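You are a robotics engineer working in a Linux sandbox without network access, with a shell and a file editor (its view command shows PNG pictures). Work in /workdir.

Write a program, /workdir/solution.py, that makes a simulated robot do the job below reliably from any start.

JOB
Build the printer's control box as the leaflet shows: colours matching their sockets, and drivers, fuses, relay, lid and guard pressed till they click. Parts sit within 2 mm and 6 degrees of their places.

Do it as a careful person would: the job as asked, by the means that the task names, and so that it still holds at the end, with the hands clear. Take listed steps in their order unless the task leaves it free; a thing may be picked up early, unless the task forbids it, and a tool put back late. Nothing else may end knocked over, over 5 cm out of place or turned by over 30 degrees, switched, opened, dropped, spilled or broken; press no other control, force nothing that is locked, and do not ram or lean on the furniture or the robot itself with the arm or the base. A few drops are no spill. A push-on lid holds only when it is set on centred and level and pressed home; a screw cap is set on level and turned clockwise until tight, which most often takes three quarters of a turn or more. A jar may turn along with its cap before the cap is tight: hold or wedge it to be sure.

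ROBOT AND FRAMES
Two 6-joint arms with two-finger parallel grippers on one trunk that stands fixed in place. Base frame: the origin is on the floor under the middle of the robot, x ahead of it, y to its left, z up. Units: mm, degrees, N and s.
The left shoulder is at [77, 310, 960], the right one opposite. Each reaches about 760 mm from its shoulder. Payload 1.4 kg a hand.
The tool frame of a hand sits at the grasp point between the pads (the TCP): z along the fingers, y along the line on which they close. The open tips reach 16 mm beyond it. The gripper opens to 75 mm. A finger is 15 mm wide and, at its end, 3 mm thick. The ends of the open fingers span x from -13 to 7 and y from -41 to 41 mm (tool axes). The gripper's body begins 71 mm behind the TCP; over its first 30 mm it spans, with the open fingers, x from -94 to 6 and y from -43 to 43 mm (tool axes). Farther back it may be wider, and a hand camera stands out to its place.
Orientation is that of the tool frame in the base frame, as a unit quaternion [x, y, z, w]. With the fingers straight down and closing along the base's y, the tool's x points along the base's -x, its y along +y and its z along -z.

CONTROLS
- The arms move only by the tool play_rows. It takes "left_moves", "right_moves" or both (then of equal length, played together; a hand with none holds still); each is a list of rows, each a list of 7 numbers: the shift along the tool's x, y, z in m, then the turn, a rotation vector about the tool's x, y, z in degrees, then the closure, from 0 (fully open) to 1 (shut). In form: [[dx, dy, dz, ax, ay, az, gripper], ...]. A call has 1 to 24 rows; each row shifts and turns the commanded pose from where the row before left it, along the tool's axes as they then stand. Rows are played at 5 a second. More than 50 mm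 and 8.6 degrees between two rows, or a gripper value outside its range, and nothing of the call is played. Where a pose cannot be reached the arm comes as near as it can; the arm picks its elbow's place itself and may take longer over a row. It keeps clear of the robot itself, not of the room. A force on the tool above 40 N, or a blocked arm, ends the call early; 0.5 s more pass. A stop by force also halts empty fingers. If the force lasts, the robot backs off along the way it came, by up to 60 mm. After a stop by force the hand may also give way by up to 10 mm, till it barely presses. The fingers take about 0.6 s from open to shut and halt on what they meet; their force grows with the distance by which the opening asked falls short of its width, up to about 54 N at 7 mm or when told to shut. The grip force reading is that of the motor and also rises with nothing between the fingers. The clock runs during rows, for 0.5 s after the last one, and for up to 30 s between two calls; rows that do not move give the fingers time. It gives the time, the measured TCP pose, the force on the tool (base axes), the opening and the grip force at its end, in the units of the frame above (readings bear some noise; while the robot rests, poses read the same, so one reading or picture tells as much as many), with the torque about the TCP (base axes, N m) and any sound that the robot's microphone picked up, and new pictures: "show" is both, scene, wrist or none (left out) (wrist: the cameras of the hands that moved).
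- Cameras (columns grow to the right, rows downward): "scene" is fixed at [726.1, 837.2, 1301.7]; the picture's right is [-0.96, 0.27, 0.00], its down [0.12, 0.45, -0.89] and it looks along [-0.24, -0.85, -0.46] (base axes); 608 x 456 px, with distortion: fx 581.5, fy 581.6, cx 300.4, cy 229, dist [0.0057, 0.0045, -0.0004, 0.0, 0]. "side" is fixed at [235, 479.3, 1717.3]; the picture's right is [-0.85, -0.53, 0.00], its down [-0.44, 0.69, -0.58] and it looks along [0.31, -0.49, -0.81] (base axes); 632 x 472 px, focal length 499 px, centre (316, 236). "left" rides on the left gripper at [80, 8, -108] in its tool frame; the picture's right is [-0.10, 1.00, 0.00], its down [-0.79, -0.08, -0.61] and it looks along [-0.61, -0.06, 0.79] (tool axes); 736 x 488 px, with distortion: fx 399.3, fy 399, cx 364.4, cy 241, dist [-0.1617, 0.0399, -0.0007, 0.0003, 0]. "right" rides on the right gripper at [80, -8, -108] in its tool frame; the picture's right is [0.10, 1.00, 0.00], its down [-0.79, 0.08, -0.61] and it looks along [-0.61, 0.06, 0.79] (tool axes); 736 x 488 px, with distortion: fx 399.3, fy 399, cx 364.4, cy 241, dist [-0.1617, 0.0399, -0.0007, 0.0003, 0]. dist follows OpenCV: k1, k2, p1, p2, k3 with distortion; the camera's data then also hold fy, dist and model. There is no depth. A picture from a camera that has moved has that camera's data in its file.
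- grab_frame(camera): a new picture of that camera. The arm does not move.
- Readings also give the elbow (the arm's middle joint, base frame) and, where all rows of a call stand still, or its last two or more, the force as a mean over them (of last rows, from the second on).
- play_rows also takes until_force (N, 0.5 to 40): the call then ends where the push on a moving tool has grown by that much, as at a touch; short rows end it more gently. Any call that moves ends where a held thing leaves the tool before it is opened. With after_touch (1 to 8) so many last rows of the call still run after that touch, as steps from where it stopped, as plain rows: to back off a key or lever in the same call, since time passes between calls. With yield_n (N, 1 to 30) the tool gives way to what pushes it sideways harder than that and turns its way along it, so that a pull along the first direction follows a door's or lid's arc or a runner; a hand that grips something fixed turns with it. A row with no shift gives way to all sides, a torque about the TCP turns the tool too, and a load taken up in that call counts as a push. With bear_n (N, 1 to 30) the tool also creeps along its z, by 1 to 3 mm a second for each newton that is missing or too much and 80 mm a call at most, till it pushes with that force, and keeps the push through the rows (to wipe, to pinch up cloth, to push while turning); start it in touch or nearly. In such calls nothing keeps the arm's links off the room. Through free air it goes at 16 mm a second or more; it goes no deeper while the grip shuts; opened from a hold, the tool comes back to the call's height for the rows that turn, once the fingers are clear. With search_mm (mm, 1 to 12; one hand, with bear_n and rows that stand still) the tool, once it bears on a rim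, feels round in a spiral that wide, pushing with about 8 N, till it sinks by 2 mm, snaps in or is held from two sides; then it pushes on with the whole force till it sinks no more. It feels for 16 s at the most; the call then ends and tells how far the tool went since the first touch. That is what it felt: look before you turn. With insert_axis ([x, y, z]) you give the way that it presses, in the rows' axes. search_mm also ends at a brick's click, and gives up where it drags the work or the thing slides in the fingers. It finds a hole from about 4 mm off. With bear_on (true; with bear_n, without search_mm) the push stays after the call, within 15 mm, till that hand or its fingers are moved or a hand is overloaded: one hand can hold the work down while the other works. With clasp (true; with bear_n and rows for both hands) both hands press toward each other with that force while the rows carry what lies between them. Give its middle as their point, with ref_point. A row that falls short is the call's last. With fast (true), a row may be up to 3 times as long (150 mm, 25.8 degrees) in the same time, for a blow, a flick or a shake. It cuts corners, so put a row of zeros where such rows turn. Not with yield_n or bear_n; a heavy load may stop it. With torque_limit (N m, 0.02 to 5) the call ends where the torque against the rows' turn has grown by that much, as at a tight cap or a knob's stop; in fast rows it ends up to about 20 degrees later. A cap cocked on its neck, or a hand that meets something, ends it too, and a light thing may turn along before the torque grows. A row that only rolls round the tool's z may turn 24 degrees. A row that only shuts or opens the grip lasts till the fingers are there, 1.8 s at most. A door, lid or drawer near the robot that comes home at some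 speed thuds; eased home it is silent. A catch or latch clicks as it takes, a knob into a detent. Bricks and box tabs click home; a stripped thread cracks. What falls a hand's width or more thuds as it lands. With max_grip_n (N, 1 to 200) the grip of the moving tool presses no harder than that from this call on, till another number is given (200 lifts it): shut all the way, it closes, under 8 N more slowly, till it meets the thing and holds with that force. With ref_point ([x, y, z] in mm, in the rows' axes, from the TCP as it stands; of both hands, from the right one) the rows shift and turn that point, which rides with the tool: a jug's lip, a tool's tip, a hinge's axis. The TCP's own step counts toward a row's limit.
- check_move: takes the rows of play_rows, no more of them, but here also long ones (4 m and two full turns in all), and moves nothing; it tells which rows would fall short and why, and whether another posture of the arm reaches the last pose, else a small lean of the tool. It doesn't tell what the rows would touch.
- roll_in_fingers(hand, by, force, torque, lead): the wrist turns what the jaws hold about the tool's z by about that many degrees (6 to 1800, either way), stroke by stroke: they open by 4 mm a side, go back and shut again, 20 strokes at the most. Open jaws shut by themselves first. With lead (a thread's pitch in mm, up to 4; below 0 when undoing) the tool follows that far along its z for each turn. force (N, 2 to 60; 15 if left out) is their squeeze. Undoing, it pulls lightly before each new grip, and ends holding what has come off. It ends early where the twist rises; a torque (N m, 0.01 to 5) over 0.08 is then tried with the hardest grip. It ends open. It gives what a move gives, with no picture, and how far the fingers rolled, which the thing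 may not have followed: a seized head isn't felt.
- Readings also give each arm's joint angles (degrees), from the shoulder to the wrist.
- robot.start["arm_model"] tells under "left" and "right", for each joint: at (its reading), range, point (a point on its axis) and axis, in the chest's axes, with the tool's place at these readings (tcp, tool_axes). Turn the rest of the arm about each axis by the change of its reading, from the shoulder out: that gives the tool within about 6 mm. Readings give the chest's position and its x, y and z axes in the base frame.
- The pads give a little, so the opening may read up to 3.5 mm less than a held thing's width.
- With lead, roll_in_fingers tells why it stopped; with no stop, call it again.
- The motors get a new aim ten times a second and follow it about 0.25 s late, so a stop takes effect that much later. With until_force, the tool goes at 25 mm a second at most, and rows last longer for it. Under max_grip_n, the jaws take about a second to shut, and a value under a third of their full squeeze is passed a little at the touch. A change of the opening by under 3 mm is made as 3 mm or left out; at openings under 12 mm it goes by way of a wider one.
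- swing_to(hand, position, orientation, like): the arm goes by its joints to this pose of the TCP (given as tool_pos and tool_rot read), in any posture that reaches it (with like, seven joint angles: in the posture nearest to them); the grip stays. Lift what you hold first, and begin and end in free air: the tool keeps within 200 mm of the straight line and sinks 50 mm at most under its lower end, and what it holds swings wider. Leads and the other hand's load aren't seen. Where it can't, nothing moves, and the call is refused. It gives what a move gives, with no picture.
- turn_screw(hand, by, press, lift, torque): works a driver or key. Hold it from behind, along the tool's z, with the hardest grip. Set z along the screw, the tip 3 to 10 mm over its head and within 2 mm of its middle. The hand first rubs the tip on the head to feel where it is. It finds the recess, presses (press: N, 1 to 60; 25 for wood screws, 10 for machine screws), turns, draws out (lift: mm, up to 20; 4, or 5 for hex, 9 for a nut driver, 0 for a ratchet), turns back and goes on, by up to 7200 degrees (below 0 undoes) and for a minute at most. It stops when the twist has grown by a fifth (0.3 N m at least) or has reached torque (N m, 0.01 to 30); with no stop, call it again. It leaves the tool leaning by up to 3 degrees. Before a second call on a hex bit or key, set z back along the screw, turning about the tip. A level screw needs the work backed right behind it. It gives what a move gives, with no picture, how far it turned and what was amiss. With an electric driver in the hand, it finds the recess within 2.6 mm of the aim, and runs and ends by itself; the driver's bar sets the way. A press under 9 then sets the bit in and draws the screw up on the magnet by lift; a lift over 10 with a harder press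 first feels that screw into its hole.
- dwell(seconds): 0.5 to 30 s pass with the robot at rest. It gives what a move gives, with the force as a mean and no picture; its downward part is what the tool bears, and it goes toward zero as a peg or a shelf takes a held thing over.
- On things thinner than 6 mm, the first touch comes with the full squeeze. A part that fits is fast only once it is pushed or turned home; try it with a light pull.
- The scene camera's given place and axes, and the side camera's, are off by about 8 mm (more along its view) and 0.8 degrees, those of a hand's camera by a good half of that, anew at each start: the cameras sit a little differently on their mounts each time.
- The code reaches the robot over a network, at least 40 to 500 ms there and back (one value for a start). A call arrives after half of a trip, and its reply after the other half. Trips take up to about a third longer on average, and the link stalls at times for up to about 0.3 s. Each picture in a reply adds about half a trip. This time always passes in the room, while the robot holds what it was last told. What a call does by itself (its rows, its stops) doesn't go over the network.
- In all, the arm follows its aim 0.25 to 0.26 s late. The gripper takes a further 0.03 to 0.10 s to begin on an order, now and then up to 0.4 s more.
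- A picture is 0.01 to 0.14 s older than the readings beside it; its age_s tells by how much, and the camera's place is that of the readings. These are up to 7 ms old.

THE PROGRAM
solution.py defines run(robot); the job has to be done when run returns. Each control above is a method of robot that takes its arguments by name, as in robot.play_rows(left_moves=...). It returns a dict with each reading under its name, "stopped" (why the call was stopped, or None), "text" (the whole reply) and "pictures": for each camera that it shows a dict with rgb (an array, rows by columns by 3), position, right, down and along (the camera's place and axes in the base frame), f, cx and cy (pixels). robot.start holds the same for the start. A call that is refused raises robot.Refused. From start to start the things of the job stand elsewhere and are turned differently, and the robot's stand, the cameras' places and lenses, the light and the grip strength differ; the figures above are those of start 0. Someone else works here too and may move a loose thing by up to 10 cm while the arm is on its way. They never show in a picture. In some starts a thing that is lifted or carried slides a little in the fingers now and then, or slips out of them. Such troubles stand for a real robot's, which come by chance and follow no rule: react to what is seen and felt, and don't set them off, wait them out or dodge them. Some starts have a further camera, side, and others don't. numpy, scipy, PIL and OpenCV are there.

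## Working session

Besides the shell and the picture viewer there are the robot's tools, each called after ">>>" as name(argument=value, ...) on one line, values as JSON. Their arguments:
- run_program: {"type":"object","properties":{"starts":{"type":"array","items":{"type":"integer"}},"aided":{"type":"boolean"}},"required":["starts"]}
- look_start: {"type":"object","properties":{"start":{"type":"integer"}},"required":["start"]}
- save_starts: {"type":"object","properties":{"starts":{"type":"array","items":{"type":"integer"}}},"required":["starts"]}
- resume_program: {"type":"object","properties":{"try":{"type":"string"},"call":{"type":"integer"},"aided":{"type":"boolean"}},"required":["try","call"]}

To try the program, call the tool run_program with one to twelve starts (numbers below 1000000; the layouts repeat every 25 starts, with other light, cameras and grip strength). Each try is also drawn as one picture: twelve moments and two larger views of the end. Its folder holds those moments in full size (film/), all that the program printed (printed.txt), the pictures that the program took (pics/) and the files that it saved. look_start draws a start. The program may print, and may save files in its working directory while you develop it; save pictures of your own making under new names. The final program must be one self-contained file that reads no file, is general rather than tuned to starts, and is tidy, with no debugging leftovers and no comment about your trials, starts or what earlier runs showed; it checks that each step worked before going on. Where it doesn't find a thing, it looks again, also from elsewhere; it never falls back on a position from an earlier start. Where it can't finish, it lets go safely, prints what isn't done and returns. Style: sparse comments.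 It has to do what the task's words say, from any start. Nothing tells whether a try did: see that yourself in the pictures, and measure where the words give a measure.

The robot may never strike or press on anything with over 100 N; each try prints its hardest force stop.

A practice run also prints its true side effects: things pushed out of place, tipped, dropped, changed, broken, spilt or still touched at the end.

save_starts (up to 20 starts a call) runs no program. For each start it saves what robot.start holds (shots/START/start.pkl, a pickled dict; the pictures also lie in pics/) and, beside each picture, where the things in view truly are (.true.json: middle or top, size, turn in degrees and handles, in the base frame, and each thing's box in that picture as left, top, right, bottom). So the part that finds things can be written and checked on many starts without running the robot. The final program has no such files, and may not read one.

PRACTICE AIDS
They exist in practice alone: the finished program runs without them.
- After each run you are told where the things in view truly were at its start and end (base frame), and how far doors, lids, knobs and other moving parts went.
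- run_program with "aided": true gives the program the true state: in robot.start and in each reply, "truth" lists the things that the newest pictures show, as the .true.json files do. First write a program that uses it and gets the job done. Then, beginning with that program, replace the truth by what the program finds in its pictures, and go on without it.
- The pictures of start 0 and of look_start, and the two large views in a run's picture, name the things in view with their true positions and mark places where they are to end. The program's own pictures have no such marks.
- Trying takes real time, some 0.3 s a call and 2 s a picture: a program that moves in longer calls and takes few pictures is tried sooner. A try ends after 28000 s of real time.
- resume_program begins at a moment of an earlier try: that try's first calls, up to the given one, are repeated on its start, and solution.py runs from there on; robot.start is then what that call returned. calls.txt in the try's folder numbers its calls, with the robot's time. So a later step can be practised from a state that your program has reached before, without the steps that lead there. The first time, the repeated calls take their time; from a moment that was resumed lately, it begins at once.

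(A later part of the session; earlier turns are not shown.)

```bash
cd /workdir && md5sum solution.py dev/final_*.py && wc solution.py && ls runs | tail -5
```

```text
50bbd95f48cb60c29fe277ab695f1028  solution.py
c80553fa716f6d1cc0048d293ef5237b  dev/final_a.py
691bcb7a7b55f6759fc7727899dd9aa5  dev/final_b.py
e6efc2185e57ed7a2d81177442150d4d  dev/final_c.py
fa28443b1793b2501f29aefd9fe07fbe  dev/final_d.py
50bbd95f48cb60c29fe277ab695f1028  dev/final_e.py
  2001  13057 101348 solution.py
067_start241
067_start245
067_start246
067_start250
067_start254
```

>>> run_program(starts=[271,269,274,276,265,263,267,283,270,278,279,275])

```text
start 271: the program ran to its end; ended at 1095 s after 408 calls; force stops 0; side effects: none; picture: runs/068_start271/film.png
truly, at the start (base frame, mm): controller case middle [438.0, 4.0, 761.0], turned 96.0 degrees; main board middle [443.0, 222.0, 765.0], turned -89.0 degrees; case fan middle [363.0, -398.0, 759.0], turned 142.0 degrees; stepper driver middle [407.0, 361.0, 765.0], turned -89.0 degrees; stepper driver middle [407.0, 319.0, 765.0], turned -89.0 degrees; stepper driver middle [472.0, 362.0, 765.0], turned -89.0 degrees; stepper driver middle [472.0, 320.0, 765.0], turned -89.0 degrees; blade fuse middle [406.0, 409.0, 764.0], turned -89.0 degrees; blade fuse middle [471.0, 410.0, 764.0], turned -89.0 degrees; relay middle [529.0, -366.0, 758.0], turned 84.0 degrees; case lid middle [381.0, -226.0, 781.0], turned -78.0 degrees; fan guard middle [434.0, -377.0, 758.0], turned -24.0 degrees; board tray middle [437.0, 300.0, 755.0], turned -89.0 degrees; lid tray middle [400.0, -266.0, 754.0], turned -91.0 degrees; brass insert middle [580.0, 340.0, 772.0], slid to 0.0 (shut 0.0, open 3.0); sensor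 block middle [580.0, 340.0, 761.0], turned -82.0 degrees
truly, at the end (base frame, mm): controller case middle [381.0, 13.0, 761.0], turned -115.0 degrees; main board middle [381.0, 13.0, 772.0], turned -115.0 degrees; case fan middle [381.0, 13.0, 811.0], turned 155.0 degrees; stepper driver middle [415.0, 37.0, 776.0], turned -115.0 degrees; stepper driver middle [395.0, -7.0, 776.0], turned -115.0 degrees; stepper driver middle [405.0, 15.0, 776.0], turned -115.0 degrees; stepper driver middle [385.0, -29.0, 776.0], turned -115.0 degrees; blade fuse middle [378.0, 56.0, 774.0], turned -115.0 degrees; blade fuse middle [371.0, 39.0, 774.0], turned -115.0 degrees; relay middle [349.0, -8.0, 776.0], turned -115.0 degrees; case lid middle [381.0, 13.0, 795.0], turned -115.0 degrees; fan guard middle [381.0, 13.0, 821.0], turned 65.0 degrees; board tray middle [437.0, 299.0, 755.0], turned -89.0 degrees; lid tray middle [400.0, -266.0, 754.0], turned -91.0 degrees; red lead middle [433.0, -520.0, 752.0]; green lead middle [433.0, -588.0, 752.0]
truly, parts that move: brass insert slides from 0 (shut) to 3 (open) mm: 0 at the start, 0 to 0 on the way, 0 at the end
The control box is built.

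start 269: the program ran to its end; ended at 1045 s after 448 calls; force stops 0; side effects: none; picture: runs/068_start269/film.png
truly, at the start (base frame, mm): controller case middle [493.0, -100.0, 761.0], turned -89.0 degrees; main board middle [423.0, 89.0, 765.0], turned -94.0 degrees; case fan middle [363.0, -431.0, 759.0], turned 120.0 degrees; stepper driver middle [398.0, 231.0, 765.0], turned -94.0 degrees; stepper driver middle [395.0, 189.0, 765.0], turned -94.0 degrees; stepper driver middle [463.0, 227.0, 765.0], turned -94.0 degrees; stepper driver middle [460.0, 185.0, 765.0], turned -94.0 degrees; blade fuse middle [401.0, 279.0, 764.0], turned -94.0 degrees; blade fuse middle [466.0, 274.0, 764.0], turned -94.0 degrees; relay middle [402.0, -504.0, 762.0], turned -94.0 degrees; case lid middle [426.0, -277.0, 781.0], turned -92.0 degrees; fan guard middle [481.0, -489.0, 758.0], turned -17.0 degrees; board tray middle [424.0, 167.0, 755.0], turned -94.0 degrees; lid tray middle [419.0, -354.0, 754.0], turned -92.0 degrees; brass insert middle [580.0, 240.0, 772.0], slid to 0.0 (shut 0.0, open 3.0); sensor block middle [580.0, 240.0, 761.0], turned -82.0 degrees
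truly, at the end (base frame, mm): controller case middle [361.0, -72.0, 761.0], turned -89.0 degrees; main board middle [361.0, -71.0, 772.0], turned -89.0 degrees; case fan middle [361.0, -72.0, 811.0], turned -180.0 degrees; stepper driver middle [383.0, -107.0, 776.0], turned -89.0 degrees; stepper driver middle [382.0, -83.0, 776.0], turned -90.0 degrees; stepper driver middle [382.0, -59.0, 776.0], turned -89.0 degrees; stepper driver middle [382.0, -35.0, 776.0], turned -90.0 degrees; blade fuse middle [341.0, -34.0, 774.0], turned -89.0 degrees; blade fuse middle [341.0, -52.0, 774.0], turned -90.0 degrees; relay middle [342.0, -104.0, 776.0], turned -90.0 degrees; case lid middle [361.0, -72.0, 795.0], turned -89.0 degrees; fan guard middle [361.0, -72.0, 821.0], turned 91.0 degrees; lid tray middle [419.0, -354.0, 754.0], turned -92.0 degrees; board tray middle [424.0, 167.0, 755.0], turned -94.0 degrees; red lead middle [433.0, -620.0, 752.0]; battery cell middle [560.0, 390.0, 759.0], turned 0.0 degrees
truly, parts that move: brass insert slides from 0 (shut) to 3 (open) mm: 0 at the start, 0 to 0 on the way, 0 at the end; test fan turns from 0 (shut) to 360 (open) degrees: 0 at the start, 0 to 0 on the way, 0 at the end; cell charger test button slides from 0 (shut) to 3 (open) mm: -0 at the start, -0 to -0 on the way, -0 at the end
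Again with the lid: the lid is not where it was.
Again with the guard: the right arm was stopped: stopped in row 9 (right hand): the held thing left the tool; the commanded pose is now the measured one.
The control box is built.

start 274: the program ran to its end; ended at 939 s after 396 calls; force stops 1, the hardest at 40 N; side effects: none; picture: runs/068_start274/film.png
truly, at the start (base frame, mm): controller case middle [449.0, 8.0, 761.0], turned -37.0 degrees; main board middle [476.0, 251.0, 765.0], turned -95.0 degrees; case fan middle [517.0, -362.0, 759.0], turned 69.0 degrees; stepper driver middle [452.0, 393.0, 765.0], turned -95.0 degrees; stepper driver middle [449.0, 351.0, 765.0], turned -95.0 degrees; stepper driver middle [517.0, 388.0, 765.0], turned -95.0 degrees; stepper driver middle [514.0, 346.0, 765.0], turned -95.0 degrees; blade fuse middle [456.0, 441.0, 764.0], turned -95.0 degrees; blade fuse middle [521.0, 435.0, 764.0], turned -95.0 degrees; relay middle [445.0, -347.0, 762.0], turned -130.0 degrees; case lid middle [478.0, -181.0, 781.0], turned -94.0 degrees; fan guard middle [440.0, -284.0, 758.0], turned 9.0 degrees; lid tray middle [468.0, -259.0, 754.0], turned -94.0 degrees; board tray middle [477.0, 329.0, 755.0], turned -95.0 degrees
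truly, at the end (base frame, mm): controller case middle [414.0, 34.0, 761.0], turned -89.0 degrees; main board middle [413.0, 34.0, 772.0], turned -89.0 degrees; case fan middle [413.0, 34.0, 811.0], turned 0.0 degrees; stepper driver middle [433.0, 70.0, 776.0], turned -89.0 degrees; stepper driver middle [434.0, 46.0, 776.0], turned -89.0 degrees; stepper driver middle [435.0, -2.0, 776.0], turned -89.0 degrees; stepper driver middle [435.0, 22.0, 776.0], turned -89.0 degrees; blade fuse middle [392.0, 72.0, 774.0], turned -89.0 degrees; blade fuse middle [393.0, 54.0, 774.0], turned -89.0 degrees; relay middle [394.0, 2.0, 776.0], turned -89.0 degrees; case lid middle [414.0, 34.0, 795.0], turned -90.0 degrees; fan guard middle [414.0, 34.0, 821.0], turned 0.0 degrees; red lead middle [483.0, -470.0, 752.0]; board tray middle [477.0, 329.0, 755.0], turned -95.0 degrees; lid tray middle [468.0, -259.0, 754.0], turned -94.0 degrees; green lead middle [483.0, -538.0, 752.0]
truly, parts that move: brass insert slides from 0 (shut) to 3 (open) mm: 0 at the start, 0 to 0 on the way, 0 at the end
Again with the relay: the relay is not where it was.
The control box is built.

start 276: the program ran to its end; ended at 1079 s after 455 calls; force stops 0; side effects: none; picture: runs/068_start276/film.png
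truly, at the start (base frame, mm): controller case middle [472.0, 55.0, 761.0], turned 102.0 degrees; main board middle [465.0, 253.0, 765.0], turned -93.0 degrees; case fan middle [420.0, -242.0, 759.0], turned -91.0 degrees; stepper driver middle [437.0, 394.0, 765.0], turned -93.0 degrees; stepper driver middle [435.0, 352.0, 765.0], turned -93.0 degrees; stepper driver middle [501.0, 391.0, 765.0], turned -93.0 degrees; stepper driver middle [500.0, 349.0, 765.0], turned -93.0 degrees; blade fuse middle [439.0, 442.0, 764.0], turned -93.0 degrees; blade fuse middle [504.0, 439.0, 764.0], turned -93.0 degrees; relay middle [458.0, -344.0, 762.0], turned 104.0 degrees; case lid middle [453.0, -110.0, 781.0], turned 126.0 degrees; fan guard middle [467.0, -410.0, 754.0], turned -113.0 degrees; lid tray middle [461.0, -205.0, 754.0], turned -91.0 degrees; board tray middle [464.0, 331.0, 755.0], turned -93.0 degrees
truly, at the end (base frame, mm): controller case middle [428.0, 53.0, 761.0], turned -61.0 degrees; main board middle [428.0, 53.0, 772.0], turned -61.0 degrees; case fan middle [428.0, 53.0, 811.0], turned -61.0 degrees; stepper driver middle [429.0, 95.0, 776.0], turned -61.0 degrees; stepper driver middle [452.0, 53.0, 776.0], turned -61.0 degrees; stepper driver middle [441.0, 74.0, 776.0], turned -61.0 degrees; stepper driver middle [464.0, 32.0, 776.0], turned -61.0 degrees; blade fuse middle [392.0, 77.0, 774.0], turned -61.0 degrees; blade fuse middle [401.0, 61.0, 774.0], turned -61.0 degrees; relay middle [426.0, 16.0, 776.0], turned 119.0 degrees; case lid middle [428.0, 53.0, 795.0], turned 119.0 degrees; fan guard middle [428.0, 53.0, 821.0], turned -61.0 degrees; board tray middle [462.0, 330.0, 755.0], turned -92.0 degrees; red lead middle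 [483.0, -470.0, 752.0]; green lead middle [483.0, -538.0, 752.0]; lid tray middle [461.0, -205.0, 754.0], turned -91.0 degrees
truly, parts that move: brass insert slides from 0 (shut) to 3 (open) mm: 0 at the start, 0 to 0 on the way, 0 at the end
Again with the lid: the right arm was stopped: stopped in row 7 (right hand): the held thing left the tool; the commanded pose is now the measured one.
The control box is built.

start 265: the program ran to its end; ended at 934 s after 406 calls; force stops 0; side effects: none; picture: runs/068_start265/film.png
truly, at the start (base frame, mm): controller case middle [545.0, 95.0, 761.0], turned -173.0 degrees; main board middle [453.0, 290.0, 765.0], turned -92.0 degrees; case fan middle [422.0, -363.0, 755.0], turned 30.0 degrees; stepper driver middle [422.0, 431.0, 765.0], turned -92.0 degrees; stepper driver middle [421.0, 389.0, 765.0], turned -92.0 degrees; stepper driver middle [487.0, 429.0, 765.0], turned -92.0 degrees; stepper driver middle [486.0, 387.0, 765.0], turned -92.0 degrees; blade fuse middle [424.0, 479.0, 764.0], turned -92.0 degrees; blade fuse middle [489.0, 477.0, 764.0], turned -92.0 degrees; relay middle [420.0, -319.0, 758.0], turned 78.0 degrees; case lid middle [470.0, -65.0, 781.0], turned -90.0 degrees; fan guard middle [496.0, -211.0, 758.0], turned 135.0 degrees; lid tray middle [465.0, -143.0, 754.0], turned -90.0 degrees; board tray middle [450.0, 368.0, 755.0], turned -92.0 degrees
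truly, at the end (base frame, mm): controller case middle [398.0, 99.0, 761.0], turned -89.0 degrees; main board middle [398.0, 99.0, 772.0], turned -89.0 degrees; case fan middle [398.0, 99.0, 811.0], turned 91.0 degrees; stepper driver middle [419.0, 88.0, 776.0], turned -88.0 degrees; stepper driver middle [419.0, 64.0, 776.0], turned -88.0 degrees; stepper driver middle [418.0, 136.0, 776.0], turned -89.0 degrees; stepper driver middle [418.0, 112.0, 776.0], turned -89.0 degrees; blade fuse middle [377.0, 137.0, 774.0], turned -89.0 degrees; blade fuse middle [377.0, 119.0, 774.0], turned -89.0 degrees; relay middle [378.0, 67.0, 776.0], turned -89.0 degrees; case lid middle [398.0, 99.0, 795.0], turned -89.0 degrees; fan guard middle [398.0, 99.0, 821.0], turned -179.0 degrees; board tray middle [450.0, 368.0, 755.0], turned -92.0 degrees; red lead middle [483.0, -420.0, 752.0]; green lead middle [483.0, -488.0, 752.0]; blue lead middle [483.0, -556.0, 752.0]
truly, parts that move: brass insert slides from 0 (shut) to 3 (open) mm: 0 at the start, 0 to 0 on the way, 0 at the end
The control box is built.

start 263: the program ran to its end; ended at 1123 s after 454 calls; force stops 0; side effects: none; picture: runs/068_start263/film.png
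truly, at the start (base frame, mm): controller case middle [519.0, -11.0, 761.0], turned -16.0 degrees; main board middle [466.0, 160.0, 765.0], turned -89.0 degrees; case fan middle [468.0, -369.0, 759.0], turned -43.0 degrees; stepper driver middle [429.0, 299.0, 765.0], turned -89.0 degrees; stepper driver middle [430.0, 257.0, 765.0], turned -89.0 degrees; stepper driver middle [494.0, 300.0, 765.0], turned -89.0 degrees; stepper driver middle [495.0, 258.0, 765.0], turned -89.0 degrees; blade fuse middle [429.0, 347.0, 764.0], turned -89.0 degrees; blade fuse middle [494.0, 348.0, 764.0], turned -89.0 degrees; relay middle [429.0, -422.0, 762.0], turned 131.0 degrees; case lid middle [483.0, -171.0, 781.0], turned -176.0 degrees; fan guard middle [505.0, -308.0, 758.0], turned -91.0 degrees; board tray middle [460.0, 238.0, 755.0], turned -89.0 degrees; lid tray middle [465.0, -270.0, 754.0], turned -91.0 degrees; brass insert middle [630.0, 340.0, 772.0], slid to 0.0 (shut 0.0, open 3.0); sensor block middle [630.0, 340.0, 761.0], turned -82.0 degrees
truly, at the end (base frame, mm): controller case middle [400.0, -9.0, 761.0], turned -89.0 degrees; main board middle [400.0, -9.0, 772.0], turned -89.0 degrees; case fan middle [400.0, -9.0, 811.0], turned 1.0 degrees; stepper driver middle [421.0, 3.0, 776.0], turned -90.0 degrees; stepper driver middle [421.0, -45.0, 776.0], turned -89.0 degrees; stepper driver middle [421.0, -21.0, 776.0], turned -89.0 degrees; stepper driver middle [421.0, 27.0, 776.0], turned -89.0 degrees; blade fuse middle [380.0, 29.0, 774.0], turned -89.0 degrees; blade fuse middle [380.0, 11.0, 774.0], turned -89.0 degrees; relay middle [380.0, -41.0, 776.0], turned 91.0 degrees; case lid middle [400.0, -9.0, 795.0], turned 91.0 degrees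; fan guard middle [400.0, -9.0, 821.0], turned -89.0 degrees; lid tray middle [466.0, -270.0, 754.0], turned -91.0 degrees; red lead middle [483.0, -520.0, 752.0]; board tray middle [460.0, 238.0, 755.0], turned -89.0 degrees; green lead middle [483.0, -588.0, 752.0]
truly, parts that move: brass insert slides from 0 (shut) to 3 (open) mm: 0 at the start, 0 to 0 on the way, 0 at the end
The control box is built.

start 267: the program ran to its end; ended at 899 s after 375 calls; force stops 0; side effects: none; picture: runs/068_start267/film.png
truly, at the start (base frame, mm): controller case middle [463.0, 45.0, 761.0], turned 28.0 degrees; main board middle [399.0, 254.0, 765.0], turned -90.0 degrees; case fan middle [379.0, -340.0, 759.0], turned -110.0 degrees; stepper driver middle [365.0, 394.0, 765.0], turned -90.0 degrees; stepper driver middle [365.0, 352.0, 765.0], turned -90.0 degrees; stepper driver middle [430.0, 394.0, 765.0], turned -90.0 degrees; stepper driver middle [430.0, 352.0, 765.0], turned -90.0 degrees; blade fuse middle [366.0, 442.0, 764.0], turned -90.0 degrees; blade fuse middle [431.0, 442.0, 764.0], turned -90.0 degrees; relay middle [363.0, -285.0, 762.0], turned -163.0 degrees; case lid middle [446.0, -158.0, 781.0], turned -19.0 degrees; fan guard middle [469.0, -275.0, 758.0], turned 87.0 degrees; board tray middle [395.0, 332.0, 755.0], turned -90.0 degrees; lid tray middle [422.0, -227.0, 754.0], turned -90.0 degrees; brass insert middle [580.0, 390.0, 772.0], slid to 0.0 (shut 0.0, open 3.0); sensor block middle [580.0, 390.0, 761.0], turned -82.0 degrees
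truly, at the end (base frame, mm): controller case middle [358.0, 17.0, 761.0], turned -99.0 degrees; main board middle [358.0, 17.0, 772.0], turned -98.0 degrees; case fan middle [358.0, 17.0, 811.0], turned -98.0 degrees; stepper driver middle [377.0, 2.0, 776.0], turned -98.0 degrees; stepper driver middle [374.0, -21.0, 776.0], turned -98.0 degrees; stepper driver middle [384.0, 50.0, 776.0], turned -98.0 degrees; stepper driver middle [381.0, 26.0, 776.0], turned -98.0 degrees; blade fuse middle [344.0, 58.0, 774.0], turned -98.0 degrees; blade fuse middle [341.0, 40.0, 774.0], turned -98.0 degrees; relay middle [334.0, -11.0, 776.0], turned 81.0 degrees; case lid middle [358.0, 17.0, 795.0], turned -99.0 degrees; fan guard middle [358.0, 17.0, 821.0], turned 171.0 degrees; board tray middle [395.0, 332.0, 755.0], turned -90.0 degrees; red lead middle [433.0, -470.0, 752.0]; green lead middle [433.0, -538.0, 752.0]; lid tray middle [422.0, -227.0, 754.0], turned -90.0 degrees
truly, parts that move: brass insert slides from 0 (shut) to 3 (open) mm: 0 at the start, 0 to 0 on the way, 0 at the end; test fan turns from 0 (shut) to 360 (open) degrees: 0 at the start, 0 to 0 on the way, 0 at the end
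Again with the driver 2: the driver 2 is not where it was.
The control box is built.

start 283: the program ran to its end; ended at 1144 s after 436 calls; force stops 1, the hardest at 43 N; side effects: none; picture: runs/068_start283/film.png
truly, at the start (base frame, mm): controller case middle [598.0, -17.0, 761.0], turned -77.0 degrees; main board middle [522.0, 191.0, 765.0], turned -94.0 degrees; case fan middle [484.0, -334.0, 759.0], turned -87.0 degrees; stepper driver middle [497.0, 333.0, 765.0], turned -94.0 degrees; stepper driver middle [494.0, 291.0, 765.0], turned -94.0 degrees; stepper driver middle [562.0, 328.0, 765.0], turned -94.0 degrees; stepper driver middle [559.0, 287.0, 765.0], turned -94.0 degrees; blade fuse middle [500.0, 380.0, 764.0], turned -94.0 degrees; blade fuse middle [565.0, 376.0, 764.0], turned -94.0 degrees; relay middle [600.0, -385.0, 762.0], turned 130.0 degrees; case lid middle [543.0, -237.0, 781.0], turned 13.0 degrees; fan guard middle [494.0, -418.0, 758.0], turned -56.0 degrees; lid tray middle [521.0, -294.0, 754.0], turned -87.0 degrees; board tray middle [523.0, 269.0, 755.0], turned -94.0 degrees
truly, at the end (base frame, mm): controller case middle [444.0, 34.0, 761.0], turned -88.0 degrees; main board middle [444.0, 33.0, 772.0], turned -88.0 degrees; case fan middle [444.0, 34.0, 811.0], turned -179.0 degrees; stepper driver middle [465.0, 46.0, 776.0], turned -89.0 degrees; stepper driver middle [464.0, 70.0, 777.0], turned -88.0 degrees; stepper driver middle [465.0, 22.0, 776.0], turned -88.0 degrees; stepper driver middle [466.0, -2.0, 776.0], turned -88.0 degrees; blade fuse middle [423.0, 71.0, 774.0], turned -88.0 degrees; blade fuse middle [424.0, 53.0, 774.0], turned -88.0 degrees; relay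 middle [425.0, 1.0, 776.0], turned -89.0 degrees; case lid middle [444.0, 34.0, 795.0], turned -89.0 degrees; fan guard middle [444.0, 34.0, 821.0], turned -89.0 degrees; lid tray middle [521.0, -294.0, 754.0], turned -87.0 degrees; board tray middle [523.0, 269.0, 755.0], turned -94.0 degrees; red lead middle [533.0, -520.0, 752.0]; green lead middle [533.0, -588.0, 752.0]
truly, parts that move: brass insert slides from 0 (shut) to 3 (open) mm: 0 at the start, 0 to 0 on the way, 0 at the end
The control box is built.

start 270: the program ran to its end; ended at 963 s after 392 calls; force stops 0; side effects: none; picture: runs/068_start270/film.png
truly, at the start (base frame, mm): controller case middle [506.0, 57.0, 761.0], turned 158.0 degrees; main board middle [430.0, 250.0, 765.0], turned -87.0 degrees; case fan middle [415.0, -333.0, 759.0], turned 97.0 degrees; stepper driver middle [387.0, 388.0, 765.0], turned -87.0 degrees; stepper driver middle [389.0, 346.0, 765.0], turned -87.0 degrees; stepper driver middle [451.0, 392.0, 765.0], turned -87.0 degrees; stepper driver middle [454.0, 350.0, 765.0], turned -87.0 degrees; blade fuse middle [384.0, 436.0, 764.0], turned -87.0 degrees; blade fuse middle [449.0, 440.0, 764.0], turned -87.0 degrees; relay middle [428.0, -249.0, 762.0], turned -140.0 degrees; case lid middle [430.0, -120.0, 781.0], turned -91.0 degrees; fan guard middle [492.0, -242.0, 758.0], turned 149.0 degrees; board tray middle [420.0, 328.0, 755.0], turned -87.0 degrees; lid tray middle [423.0, -198.0, 754.0], turned -91.0 degrees; brass insert middle [580.0, 390.0, 772.0], slid to 0.0 (shut 0.0, open 3.0); sensor block middle [580.0, 390.0, 761.0], turned -82.0 degrees
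truly, at the end (base frame, mm): controller case middle [361.0, 48.0, 761.0], turned -91.0 degrees; main board middle [361.0, 48.0, 772.0], turned -91.0 degrees; case fan middle [361.0, 48.0, 811.0], turned -1.0 degrees; stepper driver middle [382.0, 36.0, 776.0], turned -91.0 degrees; stepper driver middle [382.0, 12.0, 776.0], turned -91.0 degrees; stepper driver middle [383.0, 84.0, 776.0], turned -91.0 degrees; stepper driver middle [383.0, 60.0, 776.0], turned -91.0 degrees; blade fuse middle [342.0, 87.0, 774.0], turned -91.0 degrees; blade fuse middle [342.0, 69.0, 774.0], turned -91.0 degrees; relay middle [340.0, 17.0, 776.0], turned -91.0 degrees; case lid middle [361.0, 48.0, 795.0], turned -91.0 degrees; fan guard middle [361.0, 48.0, 821.0], turned 179.0 degrees; board tray middle [419.0, 328.0, 755.0], turned -86.0 degrees; red lead middle [433.0, -470.0, 752.0]; green lead middle [433.0, -538.0, 752.0]; red plug middle [524.0, -453.0, 755.0], turned 1.0 degrees
truly, parts that move: brass insert slides from 0 (shut) to 3 (open) mm: 0 at the start, 0 to 0 on the way, 0 at the end; test fan turns from 0 (shut) to 360 (open) degrees: 0 at the start, 0 to 0 on the way, 0 at the end
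Again with the board: the left arm was stopped: stopped in row 12 (left hand): the held thing left the tool; the commanded pose is now the measured one.
The control box is built.

start 278: the program ran to its end; ended at 1187 s after 398 calls; force stops 0; side effects: none; picture: runs/068_start278/film.png
truly, at the start (base frame, mm): controller case middle [398.0, 9.0, 761.0], turned 15.0 degrees; main board middle [431.0, 188.0, 765.0], turned -92.0 degrees; case fan middle [376.0, -298.0, 759.0], turned -92.0 degrees; stepper driver middle [402.0, 329.0, 765.0], turned -92.0 degrees; stepper driver middle [400.0, 288.0, 765.0], turned -92.0 degrees; stepper driver middle [467.0, 327.0, 765.0], turned -92.0 degrees; stepper driver middle [465.0, 285.0, 765.0], turned -92.0 degrees; blade fuse middle [404.0, 377.0, 764.0], turned -92.0 degrees; blade fuse middle [469.0, 374.0, 764.0], turned -92.0 degrees; relay middle [481.0, -391.0, 762.0], turned 153.0 degrees; case lid middle [426.0, -184.0, 781.0], turned -92.0 degrees; fan guard middle [478.0, -286.0, 758.0], turned 19.0 degrees; board tray middle [429.0, 266.0, 755.0], turned -92.0 degrees; lid tray middle [418.0, -262.0, 754.0], turned -92.0 degrees; brass insert middle [580.0, 340.0, 772.0], slid to 0.0 (shut 0.0, open 3.0); sensor block middle [580.0, 340.0, 761.0], turned -82.0 degrees
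truly, at the end (base frame, mm): controller case middle [371.0, 29.0, 761.0], turned -97.0 degrees; main board middle [371.0, 29.0, 772.0], turned -96.0 degrees; case fan middle [371.0, 29.0, 811.0], turned -7.0 degrees; stepper driver middle [396.0, 63.0, 776.0], turned -97.0 degrees; stepper driver middle [388.0, -9.0, 776.0], turned -96.0 degrees; stepper driver middle [393.0, 39.0, 776.0], turned -96.0 degrees; stepper driver middle [391.0, 15.0, 776.0], turned -96.0 degrees; blade fuse middle [356.0, 69.0, 774.0], turned -96.0 degrees; blade fuse middle [354.0, 51.0, 774.0], turned -97.0 degrees; relay middle [348.0, 0.0, 776.0], turned 83.0 degrees; case lid middle [371.0, 29.0, 795.0], turned -97.0 degrees; fan guard middle [371.0, 29.0, 821.0], turned 83.0 degrees; lid tray middle [418.0, -262.0, 754.0], turned -92.0 degrees; red lead middle [433.0, -520.0, 752.0]; board tray middle [429.0, 266.0, 755.0], turned -92.0 degrees; green lead middle [433.0, -588.0, 752.0]
truly, parts that move: brass insert slides from 0 (shut) to 3 (open) mm: 0 at the start, 0 to 0 on the way, 0 at the end; cell charger test button slides from 0 (shut) to 3 (open) mm: -0 at the start, -0 to -0 on the way, -0 at the end
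Again with the board: the case is not where it was.
Again with the yellow fuse: the yellow fuse is not where it was.
The control box is built.

start 279: the program ran to its end; ended at 965 s after 405 calls; force stops 0; side effects: none; picture: runs/068_start279/film.png
truly, at the start (base frame, mm): controller case middle [611.0, -3.0, 761.0], turned 172.0 degrees; main board middle [533.0, 196.0, 765.0], turned -86.0 degrees; case fan middle [465.0, -396.0, 759.0], turned -164.0 degrees; stepper driver middle [489.0, 333.0, 765.0], turned -86.0 degrees; stepper driver middle [492.0, 291.0, 765.0], turned -86.0 degrees; stepper driver middle [554.0, 338.0, 765.0], turned -86.0 degrees; stepper driver middle [557.0, 296.0, 765.0], turned -86.0 degrees; blade fuse middle [486.0, 381.0, 764.0], turned -86.0 degrees; blade fuse middle [551.0, 385.0, 764.0], turned -86.0 degrees; relay middle [631.0, -351.0, 758.0], turned -66.0 degrees; case lid middle [510.0, -206.0, 781.0], turned -89.0 degrees; fan guard middle [548.0, -321.0, 758.0], turned -89.0 degrees; red lead middle [533.0, -520.0, 752.0]; lid tray middle [507.0, -284.0, 754.0], turned -89.0 degrees; green lead middle [533.0, -588.0, 752.0]; blue lead middle [533.0, -656.0, 752.0]
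truly, at the end (base frame, mm): controller case middle [460.0, 23.0, 761.0], turned -89.0 degrees; main board middle [460.0, 23.0, 772.0], turned -89.0 degrees; case fan middle [460.0, 23.0, 811.0], turned -179.0 degrees; stepper driver middle [481.0, 59.0, 776.0], turned -90.0 degrees; stepper driver middle [481.0, 35.0, 776.0], turned -89.0 degrees; stepper driver middle [481.0, 11.0, 776.0], turned -89.0 degrees; stepper driver middle [482.0, -13.0, 776.0], turned -89.0 degrees; blade fuse middle [440.0, 61.0, 774.0], turned -89.0 degrees; blade fuse middle [440.0, 43.0, 774.0], turned -90.0 degrees; relay middle [440.0, -9.0, 776.0], turned -90.0 degrees; case lid middle [460.0, 23.0, 795.0], turned -89.0 degrees; fan guard middle [460.0, 23.0, 821.0], turned -89.0 degrees; lid tray middle [507.0, -284.0, 754.0], turned -89.0 degrees; board tray middle [523.0, 273.0, 755.0], turned -86.0 degrees; red lead middle [533.0, -520.0, 752.0]; green lead middle [533.0, -588.0, 752.0]
truly, parts that move: brass insert slides from 0 (shut) to 3 (open) mm: 0 at the start, 0 to 0 on the way, 0 at the end
The control box is built.

start 275: the program ran to its end; ended at 1017 s after 436 calls; force stops 0; side effects: none; picture: runs/068_start275/film.png
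truly, at the start (base frame, mm): controller case middle [602.0, -51.0, 761.0], turned -179.0 degrees; main board middle [539.0, 133.0, 765.0], turned -90.0 degrees; case fan middle [564.0, -421.0, 759.0], turned -38.0 degrees; stepper driver middle [505.0, 273.0, 765.0], turned -90.0 degrees; stepper driver middle [505.0, 231.0, 765.0], turned -90.0 degrees; stepper driver middle [570.0, 273.0, 765.0], turned -90.0 degrees; stepper driver middle [570.0, 231.0, 765.0], turned -90.0 degrees; blade fuse middle [506.0, 321.0, 764.0], turned -90.0 degrees; blade fuse middle [571.0, 321.0, 764.0], turned -90.0 degrees; relay middle [524.0, -511.0, 758.0], turned -102.0 degrees; case lid middle [529.0, -210.0, 781.0], turned -91.0 degrees; fan guard middle [560.0, -313.0, 758.0], turned -135.0 degrees; red lead middle [533.0, -570.0, 752.0]; green lead middle [533.0, -638.0, 752.0]; lid tray middle [523.0, -288.0, 754.0], turned -91.0 degrees; board tray middle [535.0, 211.0, 755.0], turned -90.0 degrees
truly, at the end (base frame, mm): controller case middle [471.0, -29.0, 761.0], turned -90.0 degrees; main board middle [471.0, -29.0, 772.0], turned -90.0 degrees; case fan middle [471.0, -30.0, 811.0], turned -90.0 degrees; stepper driver middle [492.0, -41.0, 776.0], turned -90.0 degrees; stepper driver middle [492.0, 7.0, 776.0], turned -90.0 degrees; stepper driver middle [492.0, -65.0, 776.0], turned -90.0 degrees; stepper driver middle [492.0, -17.0, 776.0], turned -91.0 degrees; blade fuse middle [451.0, 9.0, 774.0], turned -90.0 degrees; blade fuse middle [451.0, -9.0, 774.0], turned -90.0 degrees; relay middle [450.0, -61.0, 776.0], turned 90.0 degrees; case lid middle [471.0, -29.0, 795.0], turned -90.0 degrees; fan guard middle [471.0, -29.0, 821.0], turned 180.0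 degrees; lid tray middle [523.0, -288.0, 754.0], turned -91.0 degrees; board tray middle [535.0, 211.0, 755.0], turned -90.0 degrees; red lead middle [533.0, -570.0, 752.0]; green lead middle [533.0, -638.0, 752.0]
truly, parts that move: brass insert slides from 0 (shut) to 3 (open) mm: 0 at the start, 0 to 0 on the way, 0 at the end; test fan turns from 0 (shut) to 360 (open) degrees: 0 at the start, 0 to 0 on the way, 0 at the end
The control box is built.
```

```bash
cd /workdir && md5sum solution.py && ls runs/068_start283 && grep -n -i "force\|stopped" runs/068_start283/calls.txt | head -10; grep -n -i "stopped" runs/068_start274/calls.txt | head
```

```text
50bbd95f48cb60c29fe277ab695f1028  solution.py
calls.txt
film
film.png
pics
printed.txt
solution.py
```

View /workdir/runs/068_start283/film.png

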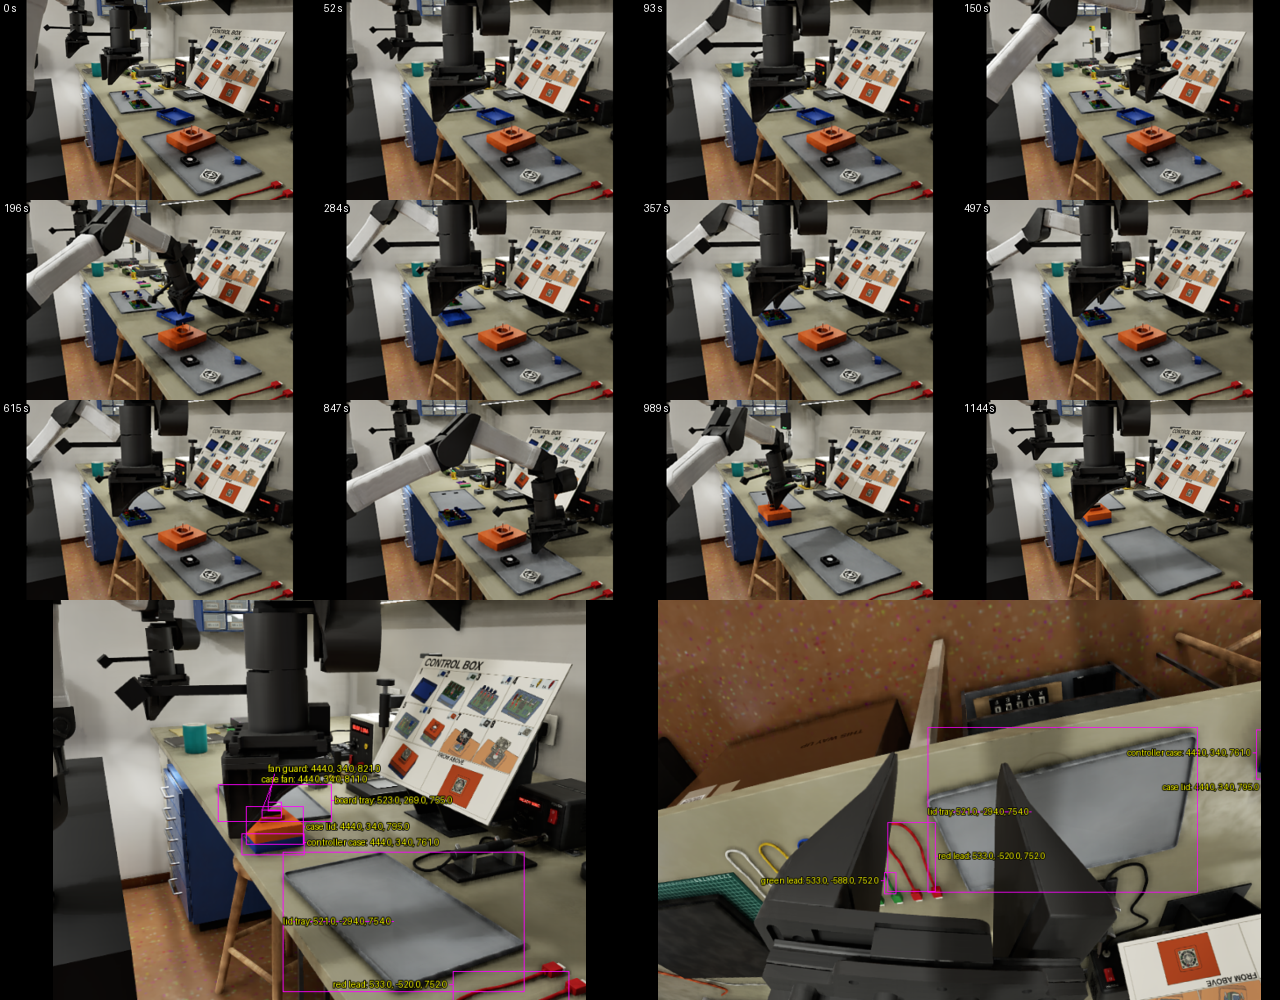

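```bash
cd /workdir && head -c 1500 runs/068_start283/calls.txt; echo; wc runs/068_start283/calls.txt; cat runs/068_start283/printed.txt; grep -n -i "click" solution.py; grep -h "truly, at the end" -r runs 2>/dev/null | head -1 | cut -c1-200
```

```text
1 1.3 s swing_to
2 2.6 s swing_to
3 7.7 s play_rows
4 12.3 s play_rows
5 18.8 s play_rows
6 26.1 s play_rows
7 27.2 s swing_to
8 32.6 s play_rows
9 37.2 s play_rows
10 43.5 s play_rows
11 52.0 s play_rows
12 53.8 s play_rows
13 54.9 s swing_to
14 59.7 s play_rows
15 70.7 s play_rows
16 81.8 s play_rows
17 92.9 s play_rows
18 104.7 s play_rows
19 110.2 s play_rows
20 113.9 s play_rows
21 118.2 s play_rows
22 124.4 s play_rows
23 132.5 s play_rows
24 140.3 s play_rows
25 141.3 s swing_to
26 145.8 s play_rows
27 150.4 s play_rows
28 158.0 s play_rows
29 161.4 s play_rows
30 167.4 s play_rows
31 172.4 s play_rows
32 179.1 s play_rows
33 184.9 s play_rows
34 192.5 s play_rows
35 196.3 s play_rows
36 199.9 s play_rows
37 201.2 s swing_to
38 203.3 s play_rows
39 204.9 s play_rows
40 206.6 s play_rows
41 208.3 s play_rows
42 209.9 s play_rows
43 211.6 s play_rows
44 214.1 s play_rows
45 217.2 s play_rows
46 222.2 s play_rows
47 226.8 s play_rows
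48 227.9 s swing_to
49 230.0 s play_rows
50 231.7 s play_rows
51 233.4 s play_rows
52 235.1 s play_rows
53 236.8 s play_rows
54 238.9 s play_rows
55 240.6 s play_rows
56 242.2 s play_rows
57 245.7 s play_rows
58 252.6 s play_rows
59 254.1 s play_rows
60 255.1 s swing_to
61 260.6 s play_rows
62 264.7 s play_rows
63 268.3 s play_rows
64 269.7 s swing_to
65 271.8 s play_rows
66 274.1 s play_rows
67 276.5 s play_rows
68 279.7 s play_rows
69 284.0 s play_rows
70 288.0 s play_rows
71 291.2 s play_rows
72 292.6 s swing_to
73 294.6 s play_rows
74 296
 436 1744 9485 runs/068_start283/calls.txt
The control box is built.
631:        self.T = self.parent = self.slot = self.base = self.seat = self.depth = self.clicks = self.plan = None
634:    def goes_on(self, base, seat, depth, clicks=True):
636:        self.base, self.seat, self.depth, self.clicks = base, seat, depth, clicks
890:        self.lash, self.closure, self.q, self.clicked = 0., 0., self.kin.q0, False
911:        self.clicked |= any(line.startswith('heard') and ('snap' in line or 'click' in line)
1652:        widest = part.spare + (np.ptp(part.model.corners @ plan.grasp[:3, 1]) if part.clicks else plan.width)
1660:            width = arm.shut(60 if part.clicks else 40)
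1784:        arm.clicked = False
1789:        for force in (3, 7, 11, 15, 18, 21, 24, 27) if part.clicks else (1.5, 2.5, 3, 4, 4, 4, 5, 5):
1793:            if not pressing or astray or (arm.clicked if part.clicks else heights[-1] < 1 and force > 2):
1799:        if arm.clicked or not part.clicks:
1800:            return arm.clicked or heights[-1] < max(part.depth - 3.5, heights[0] - 2.2)
1832:        for force in (4, 10, 16, 21, 25, 28) if part.clicks else (2, 4):
1833:            if not arm.press(force, TIP, -(world.where(part.base) @ seat @ part.lean @ gap)[:3, 2]) or arm.clicked:
1842:        if arm.clicked:
1849:        return arm.clicked if part.clicks else seen and np.abs(gap[:3, 3]).max() < 1.5 and angle(gap) < 3
1881:        # The guard's faces look alike, but it clicks only the right way up.
```

```bash
cd /workdir && ls src && wc -l src/* && sed -n 1,400p src/h_*.py 2>/dev/null | head -420
```

```text
a_geom.py
b_vision.py
c_parts.py
d_world.py
e_arm.py
f_find.py
g_job.py
   173 src/a_geom.py
   313 src/b_vision.py
   120 src/c_parts.py
   262 src/d_world.py
   215 src/e_arm.py
   202 src/f_find.py
   704 src/g_job.py
  1989 total
```

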